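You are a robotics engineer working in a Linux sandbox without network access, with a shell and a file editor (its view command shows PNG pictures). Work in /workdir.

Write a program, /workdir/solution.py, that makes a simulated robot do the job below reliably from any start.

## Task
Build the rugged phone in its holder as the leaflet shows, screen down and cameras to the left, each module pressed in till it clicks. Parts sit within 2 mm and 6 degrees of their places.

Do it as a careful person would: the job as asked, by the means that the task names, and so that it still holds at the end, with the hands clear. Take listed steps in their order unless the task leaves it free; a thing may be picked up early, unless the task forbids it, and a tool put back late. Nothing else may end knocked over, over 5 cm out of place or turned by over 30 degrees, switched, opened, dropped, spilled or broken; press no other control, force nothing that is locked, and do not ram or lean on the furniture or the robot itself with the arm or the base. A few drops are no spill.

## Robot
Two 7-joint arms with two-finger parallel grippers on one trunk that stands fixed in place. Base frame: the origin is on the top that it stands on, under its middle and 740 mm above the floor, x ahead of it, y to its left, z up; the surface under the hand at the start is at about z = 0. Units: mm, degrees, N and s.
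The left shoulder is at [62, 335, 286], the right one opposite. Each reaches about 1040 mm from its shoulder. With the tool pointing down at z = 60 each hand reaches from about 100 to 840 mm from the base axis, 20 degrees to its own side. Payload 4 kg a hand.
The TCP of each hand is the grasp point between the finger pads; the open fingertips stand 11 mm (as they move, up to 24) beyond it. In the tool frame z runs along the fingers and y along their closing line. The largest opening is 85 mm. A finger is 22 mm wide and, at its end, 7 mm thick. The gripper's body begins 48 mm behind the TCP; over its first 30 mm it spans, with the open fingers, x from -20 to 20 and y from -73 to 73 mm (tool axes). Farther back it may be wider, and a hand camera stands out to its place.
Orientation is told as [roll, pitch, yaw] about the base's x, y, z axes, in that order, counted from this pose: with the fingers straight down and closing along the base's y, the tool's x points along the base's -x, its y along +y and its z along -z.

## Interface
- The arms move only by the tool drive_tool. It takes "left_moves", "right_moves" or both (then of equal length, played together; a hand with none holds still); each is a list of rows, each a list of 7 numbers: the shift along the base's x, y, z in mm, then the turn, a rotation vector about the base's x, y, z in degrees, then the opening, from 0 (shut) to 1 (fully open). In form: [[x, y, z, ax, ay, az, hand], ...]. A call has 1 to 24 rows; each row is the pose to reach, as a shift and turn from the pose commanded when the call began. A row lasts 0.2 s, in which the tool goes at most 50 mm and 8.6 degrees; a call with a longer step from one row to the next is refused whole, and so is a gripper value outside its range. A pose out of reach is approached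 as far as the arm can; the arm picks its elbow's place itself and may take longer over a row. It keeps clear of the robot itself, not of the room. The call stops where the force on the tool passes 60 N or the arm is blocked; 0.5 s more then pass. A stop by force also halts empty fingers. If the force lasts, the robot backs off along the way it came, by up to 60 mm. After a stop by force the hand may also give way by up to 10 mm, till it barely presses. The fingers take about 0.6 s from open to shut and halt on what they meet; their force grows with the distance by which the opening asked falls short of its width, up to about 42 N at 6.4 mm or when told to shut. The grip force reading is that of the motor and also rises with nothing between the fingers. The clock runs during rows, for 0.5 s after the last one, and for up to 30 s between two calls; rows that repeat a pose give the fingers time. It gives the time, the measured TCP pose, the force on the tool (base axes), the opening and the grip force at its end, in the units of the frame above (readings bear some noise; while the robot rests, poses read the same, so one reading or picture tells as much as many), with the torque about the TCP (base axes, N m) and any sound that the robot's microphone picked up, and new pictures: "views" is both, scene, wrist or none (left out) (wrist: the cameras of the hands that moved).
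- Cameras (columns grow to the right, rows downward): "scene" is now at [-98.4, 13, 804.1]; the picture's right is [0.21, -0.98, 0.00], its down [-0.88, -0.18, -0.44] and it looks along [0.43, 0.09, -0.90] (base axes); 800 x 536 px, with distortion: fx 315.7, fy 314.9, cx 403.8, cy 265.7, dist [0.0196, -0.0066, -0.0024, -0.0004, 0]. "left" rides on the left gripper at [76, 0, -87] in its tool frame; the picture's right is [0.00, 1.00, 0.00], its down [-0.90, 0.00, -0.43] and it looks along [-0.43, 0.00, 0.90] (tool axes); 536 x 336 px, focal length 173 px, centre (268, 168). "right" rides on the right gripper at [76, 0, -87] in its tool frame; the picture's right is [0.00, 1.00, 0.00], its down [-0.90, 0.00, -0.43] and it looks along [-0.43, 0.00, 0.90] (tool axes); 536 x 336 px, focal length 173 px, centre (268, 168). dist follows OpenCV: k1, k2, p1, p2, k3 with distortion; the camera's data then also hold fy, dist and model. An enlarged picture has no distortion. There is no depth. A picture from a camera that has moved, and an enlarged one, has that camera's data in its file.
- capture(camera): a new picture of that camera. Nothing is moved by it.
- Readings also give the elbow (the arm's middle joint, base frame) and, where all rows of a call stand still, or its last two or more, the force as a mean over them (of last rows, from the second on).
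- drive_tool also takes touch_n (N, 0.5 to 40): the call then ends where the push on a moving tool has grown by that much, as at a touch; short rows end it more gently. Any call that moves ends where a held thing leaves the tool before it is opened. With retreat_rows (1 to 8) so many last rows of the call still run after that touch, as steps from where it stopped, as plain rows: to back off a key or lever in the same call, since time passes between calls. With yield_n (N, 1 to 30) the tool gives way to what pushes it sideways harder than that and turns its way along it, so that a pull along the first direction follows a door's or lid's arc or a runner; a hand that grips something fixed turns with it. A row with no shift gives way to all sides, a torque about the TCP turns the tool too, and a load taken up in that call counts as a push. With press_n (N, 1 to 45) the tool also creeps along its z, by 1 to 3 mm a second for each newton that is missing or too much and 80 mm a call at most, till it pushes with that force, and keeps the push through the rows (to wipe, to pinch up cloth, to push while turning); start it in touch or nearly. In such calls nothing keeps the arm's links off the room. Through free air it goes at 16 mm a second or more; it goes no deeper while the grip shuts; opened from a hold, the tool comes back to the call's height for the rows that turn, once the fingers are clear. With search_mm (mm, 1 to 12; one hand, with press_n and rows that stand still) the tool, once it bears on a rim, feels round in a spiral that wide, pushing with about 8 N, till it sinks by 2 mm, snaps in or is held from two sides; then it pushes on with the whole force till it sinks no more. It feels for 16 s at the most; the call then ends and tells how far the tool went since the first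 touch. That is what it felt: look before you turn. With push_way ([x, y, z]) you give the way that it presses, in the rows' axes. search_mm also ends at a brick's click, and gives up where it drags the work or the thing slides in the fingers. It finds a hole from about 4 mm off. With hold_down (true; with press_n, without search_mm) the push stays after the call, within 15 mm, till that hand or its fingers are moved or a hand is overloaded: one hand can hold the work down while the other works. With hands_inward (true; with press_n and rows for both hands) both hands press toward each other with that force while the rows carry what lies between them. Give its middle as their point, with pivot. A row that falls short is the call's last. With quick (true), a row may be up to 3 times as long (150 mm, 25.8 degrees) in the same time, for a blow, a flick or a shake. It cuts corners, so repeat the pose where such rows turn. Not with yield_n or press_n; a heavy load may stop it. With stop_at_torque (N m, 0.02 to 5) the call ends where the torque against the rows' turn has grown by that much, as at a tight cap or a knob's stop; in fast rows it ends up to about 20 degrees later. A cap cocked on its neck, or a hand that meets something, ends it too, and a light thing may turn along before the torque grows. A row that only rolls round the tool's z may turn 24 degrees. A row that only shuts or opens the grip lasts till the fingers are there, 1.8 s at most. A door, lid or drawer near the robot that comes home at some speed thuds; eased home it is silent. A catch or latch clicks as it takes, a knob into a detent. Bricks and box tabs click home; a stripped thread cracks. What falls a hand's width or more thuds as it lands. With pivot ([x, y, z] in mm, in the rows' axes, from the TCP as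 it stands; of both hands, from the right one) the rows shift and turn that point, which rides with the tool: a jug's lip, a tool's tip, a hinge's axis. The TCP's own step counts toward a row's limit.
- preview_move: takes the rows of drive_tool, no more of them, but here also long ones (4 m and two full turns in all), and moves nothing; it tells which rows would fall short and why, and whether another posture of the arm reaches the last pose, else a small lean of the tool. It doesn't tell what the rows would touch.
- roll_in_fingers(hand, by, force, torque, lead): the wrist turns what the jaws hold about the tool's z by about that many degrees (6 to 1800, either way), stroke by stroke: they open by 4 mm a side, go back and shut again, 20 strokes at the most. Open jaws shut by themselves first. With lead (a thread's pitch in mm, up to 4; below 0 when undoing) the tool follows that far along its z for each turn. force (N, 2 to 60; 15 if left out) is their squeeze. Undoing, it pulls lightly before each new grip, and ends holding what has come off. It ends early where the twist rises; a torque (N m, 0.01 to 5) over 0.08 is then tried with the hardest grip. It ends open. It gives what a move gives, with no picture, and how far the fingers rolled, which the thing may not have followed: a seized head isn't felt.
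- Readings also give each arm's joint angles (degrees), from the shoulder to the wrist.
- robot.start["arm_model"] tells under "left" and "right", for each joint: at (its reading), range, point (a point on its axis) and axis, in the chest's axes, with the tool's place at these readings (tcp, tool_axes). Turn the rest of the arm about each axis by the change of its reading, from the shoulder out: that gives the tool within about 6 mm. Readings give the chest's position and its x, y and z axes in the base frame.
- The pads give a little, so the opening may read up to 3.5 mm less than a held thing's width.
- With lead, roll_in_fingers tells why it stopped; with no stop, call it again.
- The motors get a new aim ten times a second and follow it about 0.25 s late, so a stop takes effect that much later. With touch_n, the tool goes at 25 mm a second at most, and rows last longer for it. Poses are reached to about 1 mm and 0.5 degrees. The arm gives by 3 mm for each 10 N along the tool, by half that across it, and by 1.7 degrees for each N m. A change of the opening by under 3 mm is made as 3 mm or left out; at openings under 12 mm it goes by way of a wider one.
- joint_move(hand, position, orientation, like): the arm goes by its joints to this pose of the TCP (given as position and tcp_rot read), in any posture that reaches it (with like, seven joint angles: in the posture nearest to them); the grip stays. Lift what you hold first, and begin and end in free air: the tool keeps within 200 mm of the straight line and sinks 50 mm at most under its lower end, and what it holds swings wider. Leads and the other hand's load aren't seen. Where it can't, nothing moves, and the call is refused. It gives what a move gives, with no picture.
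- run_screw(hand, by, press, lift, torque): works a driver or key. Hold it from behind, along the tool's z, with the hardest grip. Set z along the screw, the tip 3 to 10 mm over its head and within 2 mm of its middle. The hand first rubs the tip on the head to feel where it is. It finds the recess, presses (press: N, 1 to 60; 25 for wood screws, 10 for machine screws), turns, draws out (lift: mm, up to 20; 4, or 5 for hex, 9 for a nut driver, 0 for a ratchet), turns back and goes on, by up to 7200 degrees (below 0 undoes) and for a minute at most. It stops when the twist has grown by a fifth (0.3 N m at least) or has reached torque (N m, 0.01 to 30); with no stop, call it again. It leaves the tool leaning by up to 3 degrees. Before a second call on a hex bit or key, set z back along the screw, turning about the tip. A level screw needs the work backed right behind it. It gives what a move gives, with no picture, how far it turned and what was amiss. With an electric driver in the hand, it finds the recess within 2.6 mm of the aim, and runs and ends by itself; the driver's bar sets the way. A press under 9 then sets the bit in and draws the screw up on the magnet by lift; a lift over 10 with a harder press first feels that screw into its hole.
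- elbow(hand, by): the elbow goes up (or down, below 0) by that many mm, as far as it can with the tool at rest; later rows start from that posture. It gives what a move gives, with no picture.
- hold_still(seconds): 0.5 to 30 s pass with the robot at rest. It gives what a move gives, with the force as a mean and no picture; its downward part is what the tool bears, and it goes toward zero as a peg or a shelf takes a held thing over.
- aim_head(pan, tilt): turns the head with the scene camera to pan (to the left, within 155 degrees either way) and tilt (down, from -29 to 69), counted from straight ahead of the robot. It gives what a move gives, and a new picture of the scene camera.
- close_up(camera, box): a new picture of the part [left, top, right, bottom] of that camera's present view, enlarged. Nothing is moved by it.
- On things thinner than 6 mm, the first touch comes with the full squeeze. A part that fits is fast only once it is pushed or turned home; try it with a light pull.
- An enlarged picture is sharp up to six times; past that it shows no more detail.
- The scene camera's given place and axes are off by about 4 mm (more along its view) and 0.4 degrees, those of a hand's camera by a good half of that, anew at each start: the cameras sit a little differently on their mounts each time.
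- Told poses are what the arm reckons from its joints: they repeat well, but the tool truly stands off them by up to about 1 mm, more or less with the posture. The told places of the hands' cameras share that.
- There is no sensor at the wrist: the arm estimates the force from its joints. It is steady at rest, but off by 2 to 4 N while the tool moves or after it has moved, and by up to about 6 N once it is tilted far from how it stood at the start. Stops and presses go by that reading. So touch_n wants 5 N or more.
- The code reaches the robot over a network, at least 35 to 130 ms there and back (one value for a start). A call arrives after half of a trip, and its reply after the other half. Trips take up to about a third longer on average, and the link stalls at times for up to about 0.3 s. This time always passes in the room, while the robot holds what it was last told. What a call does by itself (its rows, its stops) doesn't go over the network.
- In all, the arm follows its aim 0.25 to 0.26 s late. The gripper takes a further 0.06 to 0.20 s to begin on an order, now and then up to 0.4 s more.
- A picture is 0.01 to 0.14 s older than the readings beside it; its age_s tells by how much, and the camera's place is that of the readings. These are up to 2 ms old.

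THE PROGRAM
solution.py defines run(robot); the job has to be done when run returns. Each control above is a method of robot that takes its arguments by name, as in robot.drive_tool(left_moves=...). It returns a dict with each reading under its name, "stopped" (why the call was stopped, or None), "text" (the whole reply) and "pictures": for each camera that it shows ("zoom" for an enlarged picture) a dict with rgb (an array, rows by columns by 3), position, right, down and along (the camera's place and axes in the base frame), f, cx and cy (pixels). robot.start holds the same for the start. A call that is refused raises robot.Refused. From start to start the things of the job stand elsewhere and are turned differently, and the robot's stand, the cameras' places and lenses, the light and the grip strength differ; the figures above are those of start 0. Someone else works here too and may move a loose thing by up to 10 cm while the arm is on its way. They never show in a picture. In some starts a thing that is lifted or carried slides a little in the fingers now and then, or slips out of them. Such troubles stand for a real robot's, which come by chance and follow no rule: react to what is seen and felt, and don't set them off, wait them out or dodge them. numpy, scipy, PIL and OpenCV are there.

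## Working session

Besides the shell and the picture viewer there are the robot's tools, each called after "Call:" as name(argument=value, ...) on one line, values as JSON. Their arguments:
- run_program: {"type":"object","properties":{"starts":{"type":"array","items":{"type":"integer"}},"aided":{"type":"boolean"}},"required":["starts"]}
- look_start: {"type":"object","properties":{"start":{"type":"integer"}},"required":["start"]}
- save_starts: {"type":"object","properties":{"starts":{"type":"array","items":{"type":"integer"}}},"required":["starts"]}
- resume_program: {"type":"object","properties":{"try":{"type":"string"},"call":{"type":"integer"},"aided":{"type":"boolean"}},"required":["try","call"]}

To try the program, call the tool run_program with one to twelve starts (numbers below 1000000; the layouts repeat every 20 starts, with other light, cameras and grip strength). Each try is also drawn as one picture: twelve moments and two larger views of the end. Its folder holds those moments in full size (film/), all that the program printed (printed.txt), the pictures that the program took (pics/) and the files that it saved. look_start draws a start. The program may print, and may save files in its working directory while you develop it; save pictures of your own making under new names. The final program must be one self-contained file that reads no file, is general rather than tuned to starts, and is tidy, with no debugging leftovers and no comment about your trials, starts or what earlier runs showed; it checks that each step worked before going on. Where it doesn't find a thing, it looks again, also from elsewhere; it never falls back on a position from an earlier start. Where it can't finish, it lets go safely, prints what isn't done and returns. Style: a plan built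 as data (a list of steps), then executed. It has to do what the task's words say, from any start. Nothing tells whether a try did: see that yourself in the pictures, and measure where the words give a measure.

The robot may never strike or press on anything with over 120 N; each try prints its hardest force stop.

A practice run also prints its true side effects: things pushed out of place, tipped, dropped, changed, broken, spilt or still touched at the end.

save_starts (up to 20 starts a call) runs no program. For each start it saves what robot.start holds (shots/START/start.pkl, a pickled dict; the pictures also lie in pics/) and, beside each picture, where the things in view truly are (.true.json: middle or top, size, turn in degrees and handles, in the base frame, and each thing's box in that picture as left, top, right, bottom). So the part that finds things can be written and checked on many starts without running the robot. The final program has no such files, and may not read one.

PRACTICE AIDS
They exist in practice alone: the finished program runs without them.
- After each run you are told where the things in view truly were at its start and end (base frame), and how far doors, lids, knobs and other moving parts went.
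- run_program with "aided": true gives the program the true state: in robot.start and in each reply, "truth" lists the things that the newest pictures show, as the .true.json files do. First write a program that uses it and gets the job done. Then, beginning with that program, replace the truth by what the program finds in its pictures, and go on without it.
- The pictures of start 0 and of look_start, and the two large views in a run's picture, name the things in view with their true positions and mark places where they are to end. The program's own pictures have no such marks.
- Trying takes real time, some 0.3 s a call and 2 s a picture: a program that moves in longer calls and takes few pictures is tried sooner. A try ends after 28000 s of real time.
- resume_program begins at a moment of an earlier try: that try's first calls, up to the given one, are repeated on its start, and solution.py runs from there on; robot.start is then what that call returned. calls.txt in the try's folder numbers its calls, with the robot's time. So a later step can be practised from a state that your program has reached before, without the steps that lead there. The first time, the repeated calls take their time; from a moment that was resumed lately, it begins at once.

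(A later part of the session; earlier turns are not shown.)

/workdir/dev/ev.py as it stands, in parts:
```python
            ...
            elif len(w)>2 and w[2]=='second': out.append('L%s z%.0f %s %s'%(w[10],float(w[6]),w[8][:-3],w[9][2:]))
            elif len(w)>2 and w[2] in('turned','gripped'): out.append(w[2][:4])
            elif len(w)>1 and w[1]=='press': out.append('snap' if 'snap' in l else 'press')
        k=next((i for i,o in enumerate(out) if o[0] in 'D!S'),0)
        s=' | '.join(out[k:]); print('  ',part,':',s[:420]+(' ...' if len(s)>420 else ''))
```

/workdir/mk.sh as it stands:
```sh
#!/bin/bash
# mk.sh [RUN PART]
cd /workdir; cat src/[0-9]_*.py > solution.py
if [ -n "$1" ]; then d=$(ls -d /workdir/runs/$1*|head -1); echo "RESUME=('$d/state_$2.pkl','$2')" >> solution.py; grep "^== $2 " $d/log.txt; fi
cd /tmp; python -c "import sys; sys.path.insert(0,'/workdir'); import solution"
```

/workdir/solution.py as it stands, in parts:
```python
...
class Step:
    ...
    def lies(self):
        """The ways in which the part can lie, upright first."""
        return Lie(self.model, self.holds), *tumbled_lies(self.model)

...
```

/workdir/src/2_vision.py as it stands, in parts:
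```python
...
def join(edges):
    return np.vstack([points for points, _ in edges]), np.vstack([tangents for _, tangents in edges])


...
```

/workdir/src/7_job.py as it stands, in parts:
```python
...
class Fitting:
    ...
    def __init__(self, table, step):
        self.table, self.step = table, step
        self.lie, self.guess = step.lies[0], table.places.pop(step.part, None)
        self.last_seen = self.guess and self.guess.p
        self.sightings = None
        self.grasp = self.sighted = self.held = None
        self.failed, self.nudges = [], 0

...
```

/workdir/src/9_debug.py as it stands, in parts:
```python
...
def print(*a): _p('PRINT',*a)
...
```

Call:
run_program(starts=[2,5,6,8,11,13])

```text
start 2: the program crashed; ended at 143 s after 76 calls; force stops 0; side effects: none; picture: runs/030_start2/film.png
truly, at the start (base frame, mm): screen frame middle [247.0, -31.0, 16.0], turned -104.0 degrees; earpiece middle [244.0, 287.0, 16.0], turned -79.0 degrees; main board middle [296.0, -245.0, 16.0], turned -88.0 degrees; charge board middle [303.0, 306.0, 16.0], turned -67.0 degrees; loudspeaker middle [234.0, 119.0, 16.0], turned -70.0 degrees; copper shield middle [336.0, 207.0, 15.0], turned -74.0 degrees; card module middle [218.0, 168.0, 15.0], turned -66.0 degrees; large camera middle [261.0, 237.0, 17.0], turned -73.0 degrees; medium camera middle [185.0, 267.0, 16.0], turned -79.0 degrees; small camera middle [352.0, 158.0, 16.0], turned -71.0 degrees; phone cell middle [212.0, -247.0, 17.0], turned -89.0 degrees; charging coil middle [210.0, -323.0, 14.0], turned -86.0 degrees; red power link middle [279.0, 182.0, 17.0], turned -72.0 degrees; orange bridge ribbon middle [291.0, -349.0, 17.0], turned -90.0 degrees; green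 back cover middle [475.0, -76.0, 7.0], turned -108.0 degrees; camera window middle [226.0, -385.0, 15.0], turned -84.0 degrees
truly, at the end (base frame, mm): screen frame middle [373.0, -20.0, 23.0], turned -90.0 degrees; earpiece middle [244.0, 287.0, 16.0], turned -79.0 degrees; antenna block middle [319.0, 257.0, 16.0], turned -79.0 degrees; charge board middle [303.0, 306.0, 16.0], turned -67.0 degrees; loudspeaker middle [234.0, 119.0, 16.0], turned -70.0 degrees; copper shield middle [336.0, 207.0, 15.0], turned -74.0 degrees; card module middle [218.0, 168.0, 15.0], turned -66.0 degrees; large camera middle [261.0, 237.0, 17.0], turned -73.0 degrees; medium camera middle [185.0, 267.0, 16.0], turned -79.0 degrees; small camera middle [352.0, 158.0, 16.0], turned -71.0 degrees; phone cell middle [212.0, -247.0, 17.0], turned -89.0 degrees; red power link middle [279.0, 182.0, 17.0], turned -72.0 degrees; green back cover middle [475.0, -76.0, 7.0], turned -108.0 degrees; fingerprint reader middle [293.0, 139.0, 15.0], turned -78.0 degrees; orange finger grip middle [343.0, -348.0, 15.0], turned -87.0 degrees; small parts board middle [269.0, 213.0, 7.0], turned -72.0 degrees
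Traceback (most recent call last):
  File "solution.py", line 1875, in run
    _run(Spy()); _p('END real',round(_time.time()-_T0))
    ~~~~^^^^^^^
  File "solution.py", line 1772, in run
    Fitting(table, to_do[0]).carry_out()
    ~~~~~~~~~~~~~~~~~~~~~~~~~~~~~~~~~~^^
  File "solution.py", line 1906, in _co3
    try: _co2(self)
         ~~~~^^^^^^
  File "solution.py", line 1514, in carry_out
    part = self.find()
  File "solution.py", line 1536, in find
    return self.locate()
           ~~~~~~~~~~~^^
  File "solution.py", line 1591, in locate
    self.lie, part, view = table.inspect(step, expected, self.grasp, part)
                           ~~~~~~~~~~~~~^^^^^^^^^^^^^^^^^^^^^^^^^^^^^^^^^^
  File "solution.py", line 1433, in inspect
    self.log("second", step, arm, views, pose, merit, step.lies.index(lie), model=lie.model)
                                                      ~~~~~~~~~~~~~~~^^^^^
ValueError: tuple.index(x): x not in tuple

start 5: the program crashed; ended at 147 s after 76 calls; force stops 0; side effects: none; picture: runs/030_start5/film.png
truly, at the start (base frame, mm): screen frame middle [228.0, -21.0, 16.0], turned -74.0 degrees; vibration coin motor middle [350.0, 256.0, 15.0], turned -80.0 degrees; earpiece middle [397.0, 321.0, 16.0], turned -83.0 degrees; main board middle [301.0, -248.0, 16.0], turned -77.0 degrees; charge board middle [457.0, 337.0, 16.0], turned -71.0 degrees; loudspeaker middle [375.0, 155.0, 16.0], turned -74.0 degrees; copper shield middle [483.0, 236.0, 15.0], turned -78.0 degrees; card module middle [362.0, 205.0, 15.0], turned -70.0 degrees; large camera middle [410.0, 271.0, 17.0], turned -77.0 degrees; medium camera middle [337.0, 306.0, 16.0], turned -83.0 degrees; phone cell middle [219.0, -265.0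, 17.0], turned -79.0 degrees; charging coil middle [231.0, -340.0, 14.0], turned -76.0 degrees; red power link middle [424.0, 215.0, 17.0], turned -76.0 degrees; orange bridge ribbon middle [315.0, -351.0, 17.0], turned -80.0 degrees; green back cover middle [478.0, 31.0, 7.0], turned -87.0 degrees; camera window middle [257.0, -398.0, 15.0], turned -74.0 degrees
truly, at the end (base frame, mm): screen frame middle [373.0, -20.0, 23.0], turned -90.0 degrees; vibration coin motor middle [350.0, 256.0, 15.0], turned -80.0 degrees; earpiece middle [397.0, 321.0, 16.0], turned -83.0 degrees; antenna block middle [470.0, 286.0, 16.0], turned -83.0 degrees; main board middle [301.0, -248.0, 16.0], turned -77.0 degrees; charge board middle [457.0, 337.0, 16.0], turned -71.0 degrees; loudspeaker middle [375.0, 155.0, 16.0], turned -74.0 degrees; copper shield middle [483.0, 236.0, 15.0], turned -78.0 degrees; card module middle [362.0, 205.0, 15.0], turned -70.0 degrees; large camera middle [410.0, 271.0, 17.0], turned -77.0 degrees; medium camera middle [337.0, 306.0, 16.0], turned -83.0 degrees; small camera middle [495.0, 186.0, 16.0], turned -75.0 degrees; phone cell middle [219.0, -265.0, 17.0], turned -79.0 degrees; charging coil middle [231.0, -340.0, 14.0], turned -76.0 degrees; red power link middle [424.0, 215.0, 17.0], turned -76.0 degrees; green back cover middle [478.0, 31.0, 7.0], turned -87.0 degrees
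Traceback (most recent call last):
  File "solution.py", line 1875, in run
    _run(Spy()); _p('END real',round(_time.time()-_T0))
    ~~~~^^^^^^^
  File "solution.py", line 1772, in run
    Fitting(table, to_do[0]).carry_out()
    ~~~~~~~~~~~~~~~~~~~~~~~~~~~~~~~~~~^^
  File "solution.py", line 1906, in _co3
    try: _co2(self)
         ~~~~^^^^^^
  File "solution.py", line 1514, in carry_out
    part = self.find()
  File "solution.py", line 1536, in find
    return self.locate()
           ~~~~~~~~~~~^^
  File "solution.py", line 1591, in locate
    self.lie, part, view = table.inspect(step, expected, self.grasp, part)
                           ~~~~~~~~~~~~~^^^^^^^^^^^^^^^^^^^^^^^^^^^^^^^^^^
  File "solution.py", line 1433, in inspect
    self.log("second", step, arm, views, pose, merit, step.lies.index(lie), model=lie.model)
                                                      ~~~~~~~~~~~~~~~^^^^^
ValueError: tuple.index(x): x not in tuple

start 6: the program crashed; ended at 135 s after 72 calls; force stops 0; side effects: none; picture: runs/030_start6/film.png
truly, at the start (base frame, mm): screen frame middle [209.0, -41.0, 16.0], turned -108.0 degrees; earpiece middle [245.0, 315.0, 16.0], turned -73.0 degrees; antenna block middle [323.0, 293.0, 16.0], turned -73.0 degrees; main board middle [363.0, -236.0, 16.0], turned -85.0 degrees; charge board middle [302.0, 340.0, 16.0], turned -61.0 degrees; loudspeaker middle [253.0, 147.0, 16.0], turned -64.0 degrees; copper shield middle [345.0, 246.0, 15.0], turned -68.0 degrees; card module middle [232.0, 194.0, 15.0], turned -60.0 degrees; large camera middle [267.0, 267.0, 17.0], turned -67.0 degrees; medium camera middle [189.0, 289.0, 16.0], turned -73.0 degrees; small camera middle [366.0, 198.0, 16.0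], turned -65.0 degrees; phone cell middle [279.0, -242.0, 17.0], turned -87.0 degrees; charging coil middle [280.0, -318.0, 14.0], turned -84.0 degrees; red power link middle [291.0, 215.0, 17.0], turned -66.0 degrees; orange bridge ribbon middle [362.0, -340.0, 17.0], turned -88.0 degrees; green back cover middle [462.0, 15.0, 7.0], turned -83.0 degrees
truly, at the end (base frame, mm): screen frame middle [373.0, -20.0, 23.0], turned -90.0 degrees; earpiece middle [245.0, 315.0, 16.0], turned -73.0 degrees; antenna block middle [323.0, 293.0, 16.0], turned -73.0 degrees; main board middle [363.0, -236.0, 16.0], turned -85.0 degrees; charge board middle [302.0, 340.0, 16.0], turned -61.0 degrees; loudspeaker middle [253.0, 147.0, 16.0], turned -64.0 degrees; copper shield middle [345.0, 246.0, 15.0], turned -68.0 degrees; card module middle [232.0, 194.0, 15.0], turned -60.0 degrees; large camera middle [267.0, 267.0, 17.0], turned -67.0 degrees; medium camera middle [189.0, 289.0, 16.0], turned -73.0 degrees; small camera middle [366.0, 198.0, 16.0], turned -65.0 degrees; phone cell middle [279.0, -242.0, 17.0], turned -87.0 degrees; charging coil middle [280.0, -318.0, 14.0], turned -84.0 degrees; red power link middle [291.0, 215.0, 17.0], turned -66.0 degrees; orange bridge ribbon middle [362.0, -340.0, 17.0], turned -88.0 degrees; green back cover middle [462.0, 15.0, 7.0], turned -83.0 degrees
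Traceback (most recent call last):
  File "solution.py", line 1875, in run
    _run(Spy()); _p('END real',round(_time.time()-_T0))
    ~~~~^^^^^^^
  File "solution.py", line 1772, in run
    Fitting(table, to_do[0]).carry_out()
    ~~~~~~~~~~~~~~~~~~~~~~~~~~~~~~~~~~^^
  File "solution.py", line 1906, in _co3
    try: _co2(self)
         ~~~~^^^^^^
  File "solution.py", line 1514, in carry_out
    part = self.find()
  File "solution.py", line 1536, in find
    return self.locate()
           ~~~~~~~~~~~^^
  File "solution.py", line 1591, in locate
    self.lie, part, view = table.inspect(step, expected, self.grasp, part)
                           ~~~~~~~~~~~~~^^^^^^^^^^^^^^^^^^^^^^^^^^^^^^^^^^
  File "solution.py", line 1433, in inspect
    self.log("second", step, arm, views, pose, merit, step.lies.index(lie), model=lie.model)
                                                      ~~~~~~~~~~~~~~~^^^^^
ValueError: tuple.index(x): x not in tuple

start 8: the program crashed; ended at 151 s after 84 calls; force stops 0; side effects: none; picture: runs/030_start8/film.png
truly, at the start (base frame, mm): screen frame middle [214.0, -9.0, 16.0], turned -104.0 degrees; earpiece middle [364.0, 289.0, 16.0], turned -123.0 degrees; antenna block middle [397.0, 216.0, 16.0], turned -123.0 degrees; main board middle [286.0, -206.0, 16.0], turned -66.0 degrees; charge board middle [420.0, 262.0, 16.0], turned -111.0 degrees; loudspeaker middle [240.0, 176.0, 16.0], turned -114.0 degrees; copper shield middle [375.0, 169.0, 15.0], turned -118.0 degrees; card module middle [263.0, 223.0, 15.0], turned -110.0 degrees; large camera middle [341.0, 242.0, 17.0], turned -117.0 degrees; medium camera middle [308.0, 316.0, 16.0], turned -123.0 degrees; small camera middle [352.0, 122.0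, 16.0], turned -115.0 degrees; phone cell middle [209.0, -239.0, 17.0], turned -68.0 degrees; charging coil middle [235.0, -311.0, 14.0], turned -65.0 degrees; red power link middle [316.0, 190.0, 17.0], turned -116.0 degrees; orange bridge ribbon middle [319.0, -305.0, 17.0], turned -69.0 degrees; green back cover middle [486.0, -42.0, 7.0], turned -98.0 degrees
truly, at the end (base frame, mm): screen frame middle [373.0, -20.0, 23.0], turned -90.0 degrees; earpiece middle [364.0, 289.0, 16.0], turned -123.0 degrees; antenna block middle [397.0, 216.0, 16.0], turned -123.0 degrees; charge board middle [420.0, 262.0, 16.0], turned -111.0 degrees; loudspeaker middle [240.0, 176.0, 16.0], turned -114.0 degrees; copper shield middle [375.0, 169.0, 15.0], turned -118.0 degrees; card module middle [263.0, 223.0, 15.0], turned -110.0 degrees; large camera middle [341.0, 242.0, 17.0], turned -117.0 degrees; medium camera middle [308.0, 316.0, 16.0], turned -123.0 degrees; small camera middle [352.0, 122.0, 16.0], turned -115.0 degrees; phone cell middle [209.0, -239.0, 17.0], turned -68.0 degrees; red power link middle [316.0, 190.0, 17.0], turned -116.0 degrees; orange bridge ribbon middle [319.0, -305.0, 17.0], turned -69.0 degrees; green back cover middle [486.0, -42.0, 7.0], turned -98.0 degrees; fingerprint reader middle [296.0, 149.0, 15.0], turned -122.0 degrees; orange finger grip middle [367.0, -285.0, 15.0], turned -66.0 degrees
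Traceback (most recent call last):
  File "solution.py", line 1875, in run
    _run(Spy()); _p('END real',round(_time.time()-_T0))
    ~~~~^^^^^^^
  File "solution.py", line 1772, in run
    Fitting(table, to_do[0]).carry_out()
    ~~~~~~~~~~~~~~~~~~~~~~~~~~~~~~~~~~^^
  File "solution.py", line 1906, in _co3
    try: _co2(self)
         ~~~~^^^^^^
  File "solution.py", line 1514, in carry_out
    part = self.find()
  File "solution.py", line 1536, in find
    return self.locate()
           ~~~~~~~~~~~^^
  File "solution.py", line 1591, in locate
    self.lie, part, view = table.inspect(step, expected, self.grasp, part)
                           ~~~~~~~~~~~~~^^^^^^^^^^^^^^^^^^^^^^^^^^^^^^^^^^
  File "solution.py", line 1433, in inspect
    self.log("second", step, arm, views, pose, merit, step.lies.index(lie), model=lie.model)
                                                      ~~~~~~~~~~~~~~~^^^^^
ValueError: tuple.index(x): x not in tuple

start 11: the program crashed; ended at 134 s after 75 calls; force stops 0; side effects: none; picture: runs/030_start11/film.png
truly, at the start (base frame, mm): screen frame middle [231.0, -71.0, 16.0], turned -102.0 degrees; vibration coin motor middle [216.0, 249.0, 15.0], turned -62.0 degrees; earpiece middle [240.0, 326.0, 16.0], turned -65.0 degrees; antenna block middle [320.0, 316.0, 16.0], turned -64.0 degrees; main board middle [286.0, -242.0, 16.0], turned -74.0 degrees; charge board middle [292.0, 359.0, 16.0], turned -53.0 degrees; loudspeaker middle [272.0, 161.0, 16.0], turned -56.0 degrees; copper shield middle [348.0, 272.0, 15.0], turned -59.0 degrees; card module middle [244.0, 205.0, 15.0], turned -52.0 degrees; large camera middle [268.0, 282.0, 17.0], turned -58.0 degrees; medium camera middle [188.0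, 292.0, 16.0], turned -65.0 degrees; phone cell middle [205.0, -263.0, 17.0], turned -76.0 degrees; charging coil middle [220.0, -338.0, 14.0], turned -73.0 degrees; red power link middle [299.0, 233.0, 17.0], turned -58.0 degrees; orange bridge ribbon middle [305.0, -344.0, 17.0], turned -77.0 degrees; green back cover middle [469.0, -34.0, 7.0], turned -91.0 degrees
truly, at the end (base frame, mm): screen frame middle [373.0, -20.0, 23.0], turned -90.0 degrees; earpiece middle [240.0, 326.0, 16.0], turned -65.0 degrees; antenna block middle [320.0, 316.0, 16.0], turned -64.0 degrees; main board middle [286.0, -242.0, 16.0], turned -74.0 degrees; charge board middle [292.0, 359.0, 16.0], turned -53.0 degrees; loudspeaker middle [272.0, 161.0, 16.0], turned -56.0 degrees; copper shield middle [348.0, 272.0, 15.0], turned -59.0 degrees; card module middle [244.0, 205.0, 15.0], turned -52.0 degrees; large camera middle [268.0, 282.0, 17.0], turned -58.0 degrees; medium camera middle [188.0, 292.0, 16.0], turned -65.0 degrees; small camera middle [376.0, 228.0, 16.0], turned -57.0 degrees; phone cell middle [205.0, -263.0, 17.0], turned -76.0 degrees; red power link middle [299.0, 233.0, 17.0], turned -58.0 degrees; orange bridge ribbon middle [305.0, -344.0, 17.0], turned -77.0 degrees; green back cover middle [469.0, -34.0, 7.0], turned -91.0 degrees; fingerprint reader middle [324.0, 195.0, 15.0], turned -63.0 degrees
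Traceback (most recent call last):
  File "solution.py", line 1875, in run
    _run(Spy()); _p('END real',round(_time.time()-_T0))
    ~~~~^^^^^^^
  File "solution.py", line 1772, in run
    Fitting(table, to_do[0]).carry_out()
    ~~~~~~~~~~~~~~~~~~~~~~~~~~~~~~~~~~^^
  File "solution.py", line 1906, in _co3
    try: _co2(self)
         ~~~~^^^^^^
  File "solution.py", line 1514, in carry_out
    part = self.find()
  File "solution.py", line 1536, in find
    return self.locate()
           ~~~~~~~~~~~^^
  File "solution.py", line 1591, in locate
    self.lie, part, view = table.inspect(step, expected, self.grasp, part)
                           ~~~~~~~~~~~~~^^^^^^^^^^^^^^^^^^^^^^^^^^^^^^^^^^
  File "solution.py", line 1433, in inspect
    self.log("second", step, arm, views, pose, merit, step.lies.index(lie), model=lie.model)
                                                      ~~~~~~~~~~~~~~~^^^^^
ValueError: tuple.index(x): x not in tuple

start 13: the program crashed; ended at 140 s after 77 calls; force stops 0; side effects: none; picture: runs/030_start13/film.png
truly, at the start (base frame, mm): screen frame middle [236.0, -35.0, 16.0], turned -80.0 degrees; earpiece middle [269.0, 315.0, 16.0], turned -73.0 degrees; antenna block middle [347.0, 293.0, 16.0], turned -73.0 degrees; main board middle [328.0, -262.0, 16.0], turned -127.0 degrees; charge board middle [326.0, 340.0, 16.0], turned -62.0 degrees; loudspeaker middle [276.0, 147.0, 16.0], turned -64.0 degrees; copper shield middle [368.0, 245.0, 15.0], turned -68.0 degrees; card module middle [255.0, 194.0, 15.0], turned -60.0 degrees; large camera middle [291.0, 267.0, 17.0], turned -67.0 degrees; medium camera middle [213.0, 289.0, 16.0], turned -73.0 degrees; small camera middle [390.0, 198.0,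 16.0], turned -66.0 degrees; phone cell middle [262.0, -211.0, 17.0], turned -129.0 degrees; charging coil middle [212.0, -268.0, 14.0], turned -126.0 degrees; red power link middle [314.0, 214.0, 17.0], turned -66.0 degrees; orange bridge ribbon middle [258.0, -339.0, 17.0], turned -130.0 degrees; green back cover middle [467.0, -46.0, 7.0], turned -80.0 degrees
truly, at the end (base frame, mm): screen frame middle [373.0, -20.0, 23.0], turned -90.0 degrees; earpiece middle [269.0, 315.0, 16.0], turned -73.0 degrees; antenna block middle [347.0, 293.0, 16.0], turned -73.0 degrees; main board middle [328.0, -262.0, 16.0], turned -127.0 degrees; charge board middle [326.0, 340.0, 16.0], turned -62.0 degrees; loudspeaker middle [276.0, 147.0, 16.0], turned -64.0 degrees; copper shield middle [368.0, 245.0, 15.0], turned -68.0 degrees; card module middle [255.0, 194.0, 15.0], turned -60.0 degrees; large camera middle [291.0, 267.0, 17.0], turned -67.0 degrees; medium camera middle [213.0, 289.0, 16.0], turned -73.0 degrees; small camera middle [390.0, 198.0, 16.0], turned -66.0 degrees; phone cell middle [262.0, -211.0, 17.0], turned -129.0 degrees; charging coil middle [212.0, -268.0, 14.0], turned -126.0 degrees; red power link middle [314.0, 214.0, 17.0], turned -66.0 degrees; green back cover middle [467.0, -46.0, 7.0], turned -80.0 degrees; camera window middle [185.0, -326.0, 15.0], turned -124.0 degrees
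Traceback (most recent call last):
  File "solution.py", line 1875, in run
    _run(Spy()); _p('END real',round(_time.time()-_T0))
    ~~~~^^^^^^^
  File "solution.py", line 1772, in run
    Fitting(table, to_do[0]).carry_out()
    ~~~~~~~~~~~~~~~~~~~~~~~~~~~~~~~~~~^^
  File "solution.py", line 1906, in _co3
    try: _co2(self)
         ~~~~^^^^^^
  File "solution.py", line 1514, in carry_out
    part = self.find()
  File "solution.py", line 1536, in find
    return self.locate()
           ~~~~~~~~~~~^^
  File "solution.py", line 1591, in locate
    self.lie, part, view = table.inspect(step, expected, self.grasp, part)
                           ~~~~~~~~~~~~~^^^^^^^^^^^^^^^^^^^^^^^^^^^^^^^^^^
  File "solution.py", line 1433, in inspect
    self.log("second", step, arm, views, pose, merit, step.lies.index(lie), model=lie.model)
                                                      ~~~~~~~~~~~~~~~^^^^^
ValueError: tuple.index(x): x not in tuple
```

```bash
cd /workdir; python - <<'E'
p='src/7_job.py'; s=open(p).read()
s=s.replace("step.lies.index(lie), model","step.lies.index(lie) if lie.tumbled else 0, model")
s=s.replace('''        self.last_seen = self.guess and self.guess.p
        self.sightings = None
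''','''        self.last_seen = self.sightings = None
''')
open(p,'w').write(s)
E
rm -rf runs/030_*; ./mk.sh; cat exp/tumble.py >> solution.py
```

```text
(no output)
```

Call:
run_program(starts=[2,5,6,8,11,13])

```text
start 2: the program ran to its end; ended at 2282 s after 1358 calls; force stops 0; side effects: none; picture: runs/031_start2/film.png
truly, at the start (base frame, mm): screen frame middle [247.0, -31.0, 16.0], turned -104.0 degrees; earpiece middle [244.0, 287.0, 16.0], turned -79.0 degrees; main board middle [296.0, -245.0, 16.0], turned -88.0 degrees; charge board middle [303.0, 306.0, 16.0], turned -67.0 degrees; loudspeaker middle [234.0, 119.0, 16.0], turned -70.0 degrees; copper shield middle [336.0, 207.0, 15.0], turned -74.0 degrees; card module middle [218.0, 168.0, 15.0], turned -66.0 degrees; large camera middle [261.0, 237.0, 17.0], turned -73.0 degrees; medium camera middle [185.0, 267.0, 16.0], turned -79.0 degrees; small camera middle [352.0, 158.0, 16.0], turned -71.0 degrees; phone cell middle [212.0, -247.0, 17.0], turned -89.0 degrees; charging coil middle [210.0, -323.0, 14.0], turned -86.0 degrees; red power link middle [279.0, 182.0, 17.0], turned -72.0 degrees; orange bridge ribbon middle [291.0, -349.0, 17.0], turned -90.0 degrees; green back cover middle [475.0, -76.0, 7.0], turned -108.0 degrees; camera window middle [226.0, -385.0, 15.0], turned -84.0 degrees
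truly, at the end (base frame, mm): screen frame middle [373.0, -20.0, 23.0], turned -90.0 degrees; copper shield middle [390.0, 11.0, 28.0], turned 90.0 degrees; small camera middle [389.0, 31.0, 29.0], turned 90.0 degrees; green back cover middle [373.0, -20.0, 31.0], turned -90.0 degrees; camera window middle [373.0, 31.0, 38.0], turned -90.0 degrees; fingerprint reader middle [373.0, 4.0, 38.0], turned -78.0 degrees; orange finger grip middle [373.0, -48.0, 38.0], turned -90.0 degrees

start 5: the program ran to its end; ended at 2651 s after 1415 calls; force stops 0; side effects: none; picture: runs/031_start5/film.png
truly, at the start (base frame, mm): screen frame middle [228.0, -21.0, 16.0], turned -74.0 degrees; vibration coin motor middle [350.0, 256.0, 15.0], turned -80.0 degrees; earpiece middle [397.0, 321.0, 16.0], turned -83.0 degrees; main board middle [301.0, -248.0, 16.0], turned -77.0 degrees; charge board middle [457.0, 337.0, 16.0], turned -71.0 degrees; loudspeaker middle [375.0, 155.0, 16.0], turned -74.0 degrees; copper shield middle [483.0, 236.0, 15.0], turned -78.0 degrees; card module middle [362.0, 205.0, 15.0], turned -70.0 degrees; large camera middle [410.0, 271.0, 17.0], turned -77.0 degrees; medium camera middle [337.0, 306.0, 16.0], turned -83.0 degrees; phone cell middle [219.0, -265.0, 17.0], turned -79.0 degrees; charging coil middle [231.0, -340.0, 14.0], turned -76.0 degrees; red power link middle [424.0, 215.0, 17.0], turned -76.0 degrees; orange bridge ribbon middle [315.0, -351.0, 17.0], turned -80.0 degrees; green back cover middle [478.0, 31.0, 7.0], turned -87.0 degrees; camera window middle [257.0, -398.0, 15.0], turned -74.0 degrees
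truly, at the end (base frame, mm): screen frame middle [373.0, -20.0, 23.0], turned -90.0 degrees; vibration coin motor middle [355.0, 47.0, 26.0], turned -77.0 degrees; earpiece middle [373.0, 47.0, 27.0], turned -90.0 degrees; main board middle [373.0, 15.0, 27.0], turned -90.0 degrees; charge board middle [386.0, -79.0, 27.0], turned -90.0 degrees; loudspeaker middle [360.0, -79.0, 27.0], turned -90.0 degrees; copper shield middle [390.0, 11.0, 28.0], turned -90.0 degrees; card module middle [356.0, 11.0, 28.0], turned -90.0 degrees; large camera middle [356.0, 31.0, 29.0], turned -89.0 degrees; medium camera middle [373.0, 31.0, 29.0], turned -89.0 degrees; red power link middle [337.0, 19.0, 17.0], turned 94.0 degrees; green back cover middle [373.0, -20.0, 31.0], turned -90.0 degrees; camera window middle [373.0, 31.0, 38.0], turned 91.0 degrees; fingerprint reader middle [373.0, 4.0, 38.0], turned -80.0 degrees; orange finger grip middle [373.0, -48.0, 38.0], turned -90.0 degrees

start 6: the program ran to its end; ended at 3442 s after 1971 calls; force stops 0; side effects: none; picture: runs/031_start6/film.png
truly, at the start (base frame, mm): screen frame middle [209.0, -41.0, 16.0], turned -108.0 degrees; earpiece middle [245.0, 315.0, 16.0], turned -73.0 degrees; antenna block middle [323.0, 293.0, 16.0], turned -73.0 degrees; main board middle [363.0, -236.0, 16.0], turned -85.0 degrees; charge board middle [302.0, 340.0, 16.0], turned -61.0 degrees; loudspeaker middle [253.0, 147.0, 16.0], turned -64.0 degrees; copper shield middle [345.0, 246.0, 15.0], turned -68.0 degrees; card module middle [232.0, 194.0, 15.0], turned -60.0 degrees; large camera middle [267.0, 267.0, 17.0], turned -67.0 degrees; medium camera middle [189.0, 289.0, 16.0], turned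 -73.0 degrees; small camera middle [366.0, 198.0, 16.0], turned -65.0 degrees; phone cell middle [279.0, -242.0, 17.0], turned -87.0 degrees; charging coil middle [280.0, -318.0, 14.0], turned -84.0 degrees; red power link middle [291.0, 215.0, 17.0], turned -66.0 degrees; orange bridge ribbon middle [362.0, -340.0, 17.0], turned -88.0 degrees; green back cover middle [462.0, 15.0, 7.0], turned -83.0 degrees
truly, at the end (base frame, mm): screen frame middle [373.0, -20.0, 23.0], turned -90.0 degrees; earpiece middle [373.0, 48.0, 27.0], turned -90.0 degrees; antenna block middle [391.0, 48.0, 27.0], turned -90.0 degrees; main board middle [373.0, 16.0, 27.0], turned -91.0 degrees; charge board middle [386.0, -78.0, 27.0], turned -90.0 degrees; loudspeaker middle [360.0, -78.0, 27.0], turned -90.0 degrees; copper shield middle [390.0, 12.0, 28.0], turned 90.0 degrees; large camera middle [357.0, 31.0, 29.0], turned -90.0 degrees; phone cell middle [373.0, -38.0, 28.0], turned -90.0 degrees; charging coil middle [363.0, -44.0, 32.0], turned -89.0 degrees; red power link middle [359.0, -9.0, 29.0], turned -90.0 degrees; orange bridge ribbon middle [385.0, -38.0, 29.0], turned -90.0 degrees; green back cover middle [373.0, -20.0, 31.0], turned -90.0 degrees; camera window middle [373.0, 31.0, 38.0], turned -91.0 degrees; fingerprint reader middle [360.0, 159.0, 2.0], turned 58.0 degrees; orange finger grip middle [373.0, -48.0, 38.0], turned -90.0 degrees

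start 8: the program ran to its end; ended at 3503 s after 1942 calls; force stops 0; side effects: none; picture: runs/031_start8/film.png
truly, at the start (base frame, mm): screen frame middle [214.0, -9.0, 16.0], turned -104.0 degrees; earpiece middle [364.0, 289.0, 16.0], turned -123.0 degrees; antenna block middle [397.0, 216.0, 16.0], turned -123.0 degrees; main board middle [286.0, -206.0, 16.0], turned -66.0 degrees; charge board middle [420.0, 262.0, 16.0], turned -111.0 degrees; loudspeaker middle [240.0, 176.0, 16.0], turned -114.0 degrees; copper shield middle [375.0, 169.0, 15.0], turned -118.0 degrees; card module middle [263.0, 223.0, 15.0], turned -110.0 degrees; large camera middle [341.0, 242.0, 17.0], turned -117.0 degrees; medium camera middle [308.0, 316.0, 16.0], turned -123.0 degrees; small camera middle [352.0, 122.0, 16.0], turned -115.0 degrees; phone cell middle [209.0, -239.0, 17.0], turned -68.0 degrees; charging coil middle [235.0, -311.0, 14.0], turned -65.0 degrees; red power link middle [316.0, 190.0, 17.0], turned -116.0 degrees; orange bridge ribbon middle [319.0, -305.0, 17.0], turned -69.0 degrees; green back cover middle [486.0, -42.0, 7.0], turned -98.0 degrees
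truly, at the end (base frame, mm): screen frame middle [373.0, -20.0, 23.0], turned -90.0 degrees; earpiece middle [373.0, 47.0, 27.0], turned -90.0 degrees; antenna block middle [391.0, 47.0, 27.0], turned -90.0 degrees; charge board middle [386.0, -79.0, 27.0], turned -90.0 degrees; copper shield middle [391.0, 68.0, 15.0], turned 77.0 degrees; large camera middle [356.0, 31.0, 29.0], turned -89.0 degrees; small camera middle [389.0, 31.0, 29.0], turned -90.0 degrees; red power link middle [268.0, 15.0, 4.0], turned -120.0 degrees; orange bridge ribbon middle [385.0, -38.0, 29.0], turned -90.0 degrees; green back cover middle [373.0, -20.0, 31.0], turned -90.0 degrees; camera window middle [373.0, 31.0, 38.0], turned -90.0 degrees; orange finger grip middle [373.0, -48.0, 38.0], turned -90.0 degrees

start 11: the program ran to its end; ended at 3045 s after 1802 calls; force stops 0; side effects: none; picture: runs/031_start11/film.png
truly, at the start (base frame, mm): screen frame middle [231.0, -71.0, 16.0], turned -102.0 degrees; vibration coin motor middle [216.0, 249.0, 15.0], turned -62.0 degrees; earpiece middle [240.0, 326.0, 16.0], turned -65.0 degrees; antenna block middle [320.0, 316.0, 16.0], turned -64.0 degrees; main board middle [286.0, -242.0, 16.0], turned -74.0 degrees; charge board middle [292.0, 359.0, 16.0], turned -53.0 degrees; loudspeaker middle [272.0, 161.0, 16.0], turned -56.0 degrees; copper shield middle [348.0, 272.0, 15.0], turned -59.0 degrees; card module middle [244.0, 205.0, 15.0], turned -52.0 degrees; large camera middle [268.0, 282.0, 17.0], turned -58.0 degrees; medium camera middle [188.0, 292.0, 16.0], turned -65.0 degrees; phone cell middle [205.0, -263.0, 17.0], turned -76.0 degrees; charging coil middle [220.0, -338.0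, 14.0], turned -73.0 degrees; red power link middle [299.0, 233.0, 17.0], turned -58.0 degrees; orange bridge ribbon middle [305.0, -344.0, 17.0], turned -77.0 degrees; green back cover middle [469.0, -34.0, 7.0], turned -91.0 degrees
truly, at the end (base frame, mm): screen frame middle [373.0, -20.0, 23.0], turned -90.0 degrees; antenna block middle [391.0, 47.0, 27.0], turned -90.0 degrees; main board middle [373.0, 15.0, 27.0], turned -90.0 degrees; charge board middle [386.0, -79.0, 27.0], turned -88.0 degrees; loudspeaker middle [360.0, -79.0, 27.0], turned -90.0 degrees; copper shield middle [390.0, 11.0, 28.0], turned -90.0 degrees; card module middle [356.0, 11.0, 28.0], turned -90.0 degrees; large camera middle [356.0, 31.0, 29.0], turned -90.0 degrees; red power link middle [359.0, -10.0, 29.0], turned -90.0 degrees; orange bridge ribbon middle [385.0, -39.0, 29.0], turned -90.0 degrees; green back cover middle [373.0, -20.0, 31.0], turned -90.0 degrees; camera window middle [373.0, 31.0, 38.0], turned -90.0 degrees; fingerprint reader middle [373.0, 4.0, 38.0], turned -56.0 degrees; orange finger grip middle [373.0, -48.0, 38.0], turned -90.0 degrees

start 13: the program ran to its end; ended at 4600 s after 2367 calls; force stops 0; side effects: none; picture: runs/031_start13/film.png
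truly, at the start (base frame, mm): screen frame middle [236.0, -35.0, 16.0], turned -80.0 degrees; earpiece middle [269.0, 315.0, 16.0], turned -73.0 degrees; antenna block middle [347.0, 293.0, 16.0], turned -73.0 degrees; main board middle [328.0, -262.0, 16.0], turned -127.0 degrees; charge board middle [326.0, 340.0, 16.0], turned -62.0 degrees; loudspeaker middle [276.0, 147.0, 16.0], turned -64.0 degrees; copper shield middle [368.0, 245.0, 15.0], turned -68.0 degrees; card module middle [255.0, 194.0, 15.0], turned -60.0 degrees; large camera middle [291.0, 267.0, 17.0], turned -67.0 degrees; medium camera middle [213.0, 289.0, 16.0], turned -73.0 degrees; small camera middle [390.0, 198.0, 16.0], turned -66.0 degrees; phone cell middle [262.0, -211.0, 17.0], turned -129.0 degrees; charging coil middle [212.0, -268.0, 14.0], turned -126.0 degrees; red power link middle [314.0, 214.0, 17.0], turned -66.0 degrees; orange bridge ribbon middle [258.0, -339.0, 17.0], turned -130.0 degrees; green back cover middle [467.0, -46.0, 7.0], turned -80.0 degrees
truly, at the end (base frame, mm): screen frame middle [373.0, -20.0, 23.0], turned -90.0 degrees; earpiece middle [373.0, 48.0, 27.0], turned -91.0 degrees; antenna block middle [391.0, 48.0, 27.0], turned -91.0 degrees; main board middle [373.0, 16.0, 27.0], turned -90.0 degrees; charge board middle [386.0, -78.0, 27.0], turned -91.0 degrees; loudspeaker middle [360.0, -78.0, 27.0], turned -90.0 degrees; copper shield middle [390.0, 12.0, 28.0], turned -90.0 degrees; large camera middle [356.0, 31.0, 29.0], turned -90.0 degrees; small camera middle [389.0, 31.0, 29.0], turned -94.0 degrees; phone cell middle [373.0, -38.0, 28.0], turned -90.0 degrees; red power link middle [359.0, -9.0, 29.0], turned -90.0 degrees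; green back cover middle [373.0, -20.0, 31.0], turned -90.0 degrees; camera window middle [373.0, 31.0, 38.0], turned -90.0 degrees; fingerprint reader middle [547.0, 131.0, 2.0], turned 10.0 degrees; orange finger grip middle [373.0, -48.0, 38.0], turned -90.0 degrees
```

```bash
cd /workdir; python - <<'E'
p='dev/ev.py'; s=open(p).read()
s=s.replace("""        s=' | '.join(out[k:]); print('  ',part,':',s[:420]+(' ...' if len(s)>420 else ''))""","""        s=' '.join(out[k:])
        for a,b in (('!lies there is something else','?'),('!re is part of something else','?p'),('!it is not where it was seen','?n'),('grip turn','TURN'),('grip snap','OK'),(' H ',' '),(' H ',' ')): s=s.replace(a,b)
        s=re.sub(r' t[0-2] ',' ',s).replace(' 0.',' .')
        W=int(__import__('os').environ.get('W',230))
        print('  ',part,':',s if len(s)<W+40 else s[:W]+' ... '+s[-30:])""")
s=s.replace("elif len(w)>2 and w[2] in('turned'","elif len(w)>2 and w[2]=='top': out.append('top'+w[9][3:])\n            elif len(w)>2 and w[2] in('turned'")
open(p,'w').write(s)
E
python dev/ev.py 031
```

```text
## 031_start11 20 steps END real 3076
   frame : SLIP L0 z13 .86 grip press
   antenna : SLIP L0 z5 .95 L0 z5 .95 OK
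   motor : SLIP ?n L0 z-0 .98 grip !the fingers missed it L0 z-0 .91 L0 z1 .90 grip !the fingers missed it L0 z0 .97 grip !the fingers missed it L0 z2 .84 grip !the fingers missed it L0 z1 .87 grip !the fingers missed it L0 z1 .97 grip !the  ... rs STOP:it could not be fitted
   speaker : ! finish a move: out of reach L0 z1 .48 ? L0 z-0 .94 OK
   shield : SLIP L3 z1 .78 top.92 TURN L0 z-0 .91 OK
   small : DROP [-244  -6  26] L0 z6 .77 L0 z6 .92 OK
   medium : ! finish a move: out of reach L0 z1 .89 OK
   large : ! finish a move: out of reach L0 z1 .84 OK
   ribbon : SLIP L0 z8 t20 .84 OK
   link : DROP [-189 -59  35] L1 z5 .66 TURN L2 z0 t5 .59 ? L4 z-11 .76 ?p L4 z7 t8 .40 ? L4 z-1 t11 .64 L2 z-0 .63 L2 z-2 .53 ? L4 z-13 .77 ?p L4 z2 t5 .52 ? survey L4 z-12 .78 ?p L2 z16 .29 ? L0 z1 t11 .39 ? L4 z1 .54 ? L2 z0 t5 .60 ? L2 z-0 .86 TURN L0 z0 .94 OK
   reader : DROP [-96 -2 37] L2 z-8 t3 .38 ? L2 z6 .38 ? L2 z8 t4 .46 ? L2 z13 t3 .33 ? survey L0 z14 .98 OK
   window : DROP [78 13 48] L0 z8 t18 .92 OK
## 031_start13 20 steps END real 4945
   antenna : DROP [-247 -33  24] L0 z5 .88 !hand does not get down to it L0 z5 .93 OK
   earpiece : ! finish a move: out of reach L0 z0 .95 OK
   motor : ! finish a move: out of reach L0 z0 .94 OK
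   shield : DROP [-164  -2  22] L0 z-4 t21 .48 ? L3 z19 .41 ? L2 z29 .35 ? L0 z-3 t22 .47 ? L3 z41 t4 .59 ? L3 z31 .65 top.48 L2 z15 t5 .58 ? survey L1 z4 t10 .77 L1 z5 t14 .69 TURN L1 z0 .86 TURN REFUSED joint_move L2 z0 .81 top.39 L2 z0 .78 TURN REFUSED joint_move L0 z0 .90 OK
   small : !pose is now the measured one L0 z0 .90 OK
   medium : ! finish a move: out of reach L0 z0 .88 OK
   large : ! finish a move: out of reach L0 z0 .90 OK
   ribbon : DROP [136 11 31] ?n L2 z-4 t10 .34 ? L1 z10 t3 .31 ? L2 z-4 t10 .33 ? survey L0 z-6 .69 ?p L1 z0 .74 SLIP REFUSED joint_move ! finish a move: out of reach ?n L2 z-5 t5 .42 ? L2 z-8 t14 .43 ? L2 z-3 t18 .47 ? L2 z-10 t6 .32 ? L2 z- ... RN L2 z0 .81 TURN L0 z0 .90 OK
   link : DROP [-37 -78 40] L2 z-0 .52 ? L4 z-12 .75 ?p L4 z-13 t5 .37 ? L2 z-0 .61 !hand does not get down to it L4 z-12 .76 ?p L4 z-12 .75 ?p survey L2 z0 .62 !hand does not get down to it ! finish a move: out of reach REFUSED joint_move  ... z-0 .93 grip SLIP L0 z1 .83 OK
   coil : SLIP L0 z-0 .91 OK
   grip : !pose is now the measured one L0 z1 .96 OK
   reader : SLIP L0 z13 .98 grip DROP [-34  0 50] L2 z7 .44 ? L2 z7 t4 .48 ? L2 z8 t5 .48 ? L2 z9 t5 .28 ? L2 z8 t5 .49 ? survey ?n ?n REFUSED joint_move ! finish a move: out of reach L2 z31 .29 ? ?n L2 z35 t3 .54 ? L2 z-17 t14 .53 ? L2 z8 t4 ... ? ?n STOP:it is not to be seen
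   window : ! finish a move: out of reach L0 z1 .74 OK
## 031_start2 20 steps END real 2195
   antenna : DROP [-224  30  18] L0 z0 .94 OK
   earpiece : ! finish a move: out of reach L3 z11 .49 ? L0 z-0 .95 OK
   speaker : ! finish a move: out of reach L0 z0 .87 OK
   card : ! finish a move: out of reach L0 z-0 .93 OK
   shield : DROP [-179 -51  31] L1 z5 .71 TURN L1 z-0 .75 TURN L2 z0 .80 top.91 TURN L0 z0 .89 OK
   small : DROP [-174 -32  23] L2 z6 .83 top.34 L2 z5 .86 TURN L0 z1 .92 OK
   medium : ! finish a move: out of reach !as far along as the tool got L0 z0 .88 OK
   grip : DROP [283 43 15] L0 z1 .96 OK
   window : DROP [-40  9 52] L2 z-7 t3 .36 ? ?n L1 z-1 .30 ? L1 z0 .80 TURN L2 z0 .78 top.98 TURN L0 z0 .97 OK
## 031_start5 20 steps END real 3133
   antenna : ! finish a move: out of reach L0 z-0 .83 OK
   motor : ! finish a move: out of reach L0 z0 .96 OK
   card : ! finish a move: out of reach L0 z0 .92 OK
   small : !pose is now the measured one L0 z1 .87 OK
   medium : ! finish a move: out of reach L0 z1 .83 OK
   ribbon : DROP [269 -10 36] L1 z5 .80 TURN L2 z-0 .84 TURN L2 z-0 .82 TURN L0 z0 .89 OK
   link : DROP [ -4 -37 51] L4 z-3 .75 ?p L4 z9 t3 .52 ? L3 z11 .36 ? L4 z-10 t6 .50 ? L4 z32 .45 ? L5 z-4 t5 .33 ? survey REFUSED joint_move ! finish a move: out of reach REFUSED joint_move ! finish a move: out of reach ?n L2 z8 t3 .45 ? L ... n ?n STOP:it is not to be seen
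   coil : SLIP L0 z-0 .81 OK
   reader : DROP [-135  43  26] L0 z0 .87 OK
   window : DROP [99 10 40] L0 z-0 .84 L0 z2 .90 OK
## 031_start6 20 steps END real 3234
   antenna : DROP [-257 -62  23] L0 z5 .95 OK
   earpiece : ! finish a move: out of reach L0 z0 .94 OK
   speaker : ! finish a move: out of reach L0 z0 .90 OK
   card : SLIP L1 z4 .85 L1 z5 .72 TURN L3 z0 .81 top.26 L3 z-4 .75 ?p L3 z0 .89 top.26 L3 z-4 .73 ?p L3 z0 .82 L3 z0 .85 top.24 L3 z-4 .73 ?p L3 z0 .85 top.26 L3 z-4 .77 ?p L3 z0 .89 L3 z0 .86 top.26 L3 z-3 .70 ?p L2 z34 t9 .60 ? survey L3 ... 29 L3 z0 .72 TURN L0 z0 .91 OK
   shield : DROP [-193 -43  26] L3 z5 .84 top.39 L3 z5 .77 TURN L0 z1 .89 OK
   small : !pose is now the measured one L0 z1 .88 OK
   medium : ! finish a move: out of reach L0 z0 .86 OK
   large : ! finish a move: out of reach L0 z0 .85 OK
   ribbon : DROP [297 -11 17] L0 z8 t4 .76 L0 z8 t4 .90 OK
   link : DROP [-144 -72  26] L1 z5 .70 TURN L2 z-0 .58 ? L4 z-12 .76 ?p L4 z-12 .40 ? L2 z0 .75 TURN L0 z1 .82 OK
   grip : DROP [113 -1 37] L0 z21 t43 .75 OK
   reader : SLIP L0 z13 .95 SLIP ?n L1 z5 .78 L1 z5 .85 L1 z5 .74 grip DROP [-166 -18  22] L0 z-0 .95 grip !the fingers missed it L0 z0 .95 L0 z0 .95 L0 z1 .98 grip !the fingers missed it L0 z0 .89 grip !the fingers missed it L0 z0 .93 grip ! ... it STOP:it could not be fitted
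## 031_start8 20 steps END real 3834
   frame : SLIP L0 z8 t12 .87 grip press
   antenna : !pose is now the measured one L0 z0 .95 OK
   card : ! finish a move: out of reach L0 z0 .92 OK
   shield : SLIP L1 z-5 t11 .57 ? L1 z-13 t5 .60 ?p L2 z45 t4 .44 ? L1 z-6 t11 .70 ?p L3 z24 t5 .46 ? L2 z10 t4 .56 ? survey L2 z-4 t4 .58 ? L3 z12 .53 ? L1 z46 t6 .31 ? L0 z5 t15 .53 ? L2 z-9 t3 .48 ? L3 z27 t4 .63 L2 z9 t3 .52 ? L3 z15 t4 . ... n ?n STOP:it is not to be seen
   small : DROP [-149 -30  38] ?n L2 z5 .81 top.93 grip SLIP L2 z5 .72 top.91 TURN L0 z0 .91 OK
   medium : ! finish a move: out of reach L0 z0 .81 OK
   link : DROP [ -4 -61 41] L1 z-0 .75 L0 z3 t14 .38 ? L1 z-0 .74 L0 z-1 t43 .37 ? L3 z-3 .32 ? L0 z-1 t43 .39 ? L1 z-0 .74 L4 z-11 t5 .34 ? L1 z-0 t3 .76 L4 z-9 t4 .37 ? survey L1 z-0 .73 L5 z-6 t3 .26 ? L1 z-1 .69 L0 z-1 t44 .40 ? L1 z-0  ... 34 ? STOP:it is not to be seen
   grip : DROP [48 -1 52] L0 z37 t3 .92 OK
   reader : DROP [-44 -13 50] L1 z17 t13 .68 ?p L2 z20 .38 ? L2 z-0 .30 ? L2 z24 t9 .46 ? L2 z16 t9 .43 ? L2 z23 t4 .39 ? survey ?n L2 z13 .36 ? L2 z19 t9 .44 ? L2 z14 t4 .38 ? L2 z-13 .46 ? L2 z20 .36 ? L1 z-0 t4 .39 ? L2 z19 .36 ? L2 z-6 .6 ... n ?n STOP:it is not to be seen
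   window : ! finish a move: out of reach L0 z1 .84 OK
```

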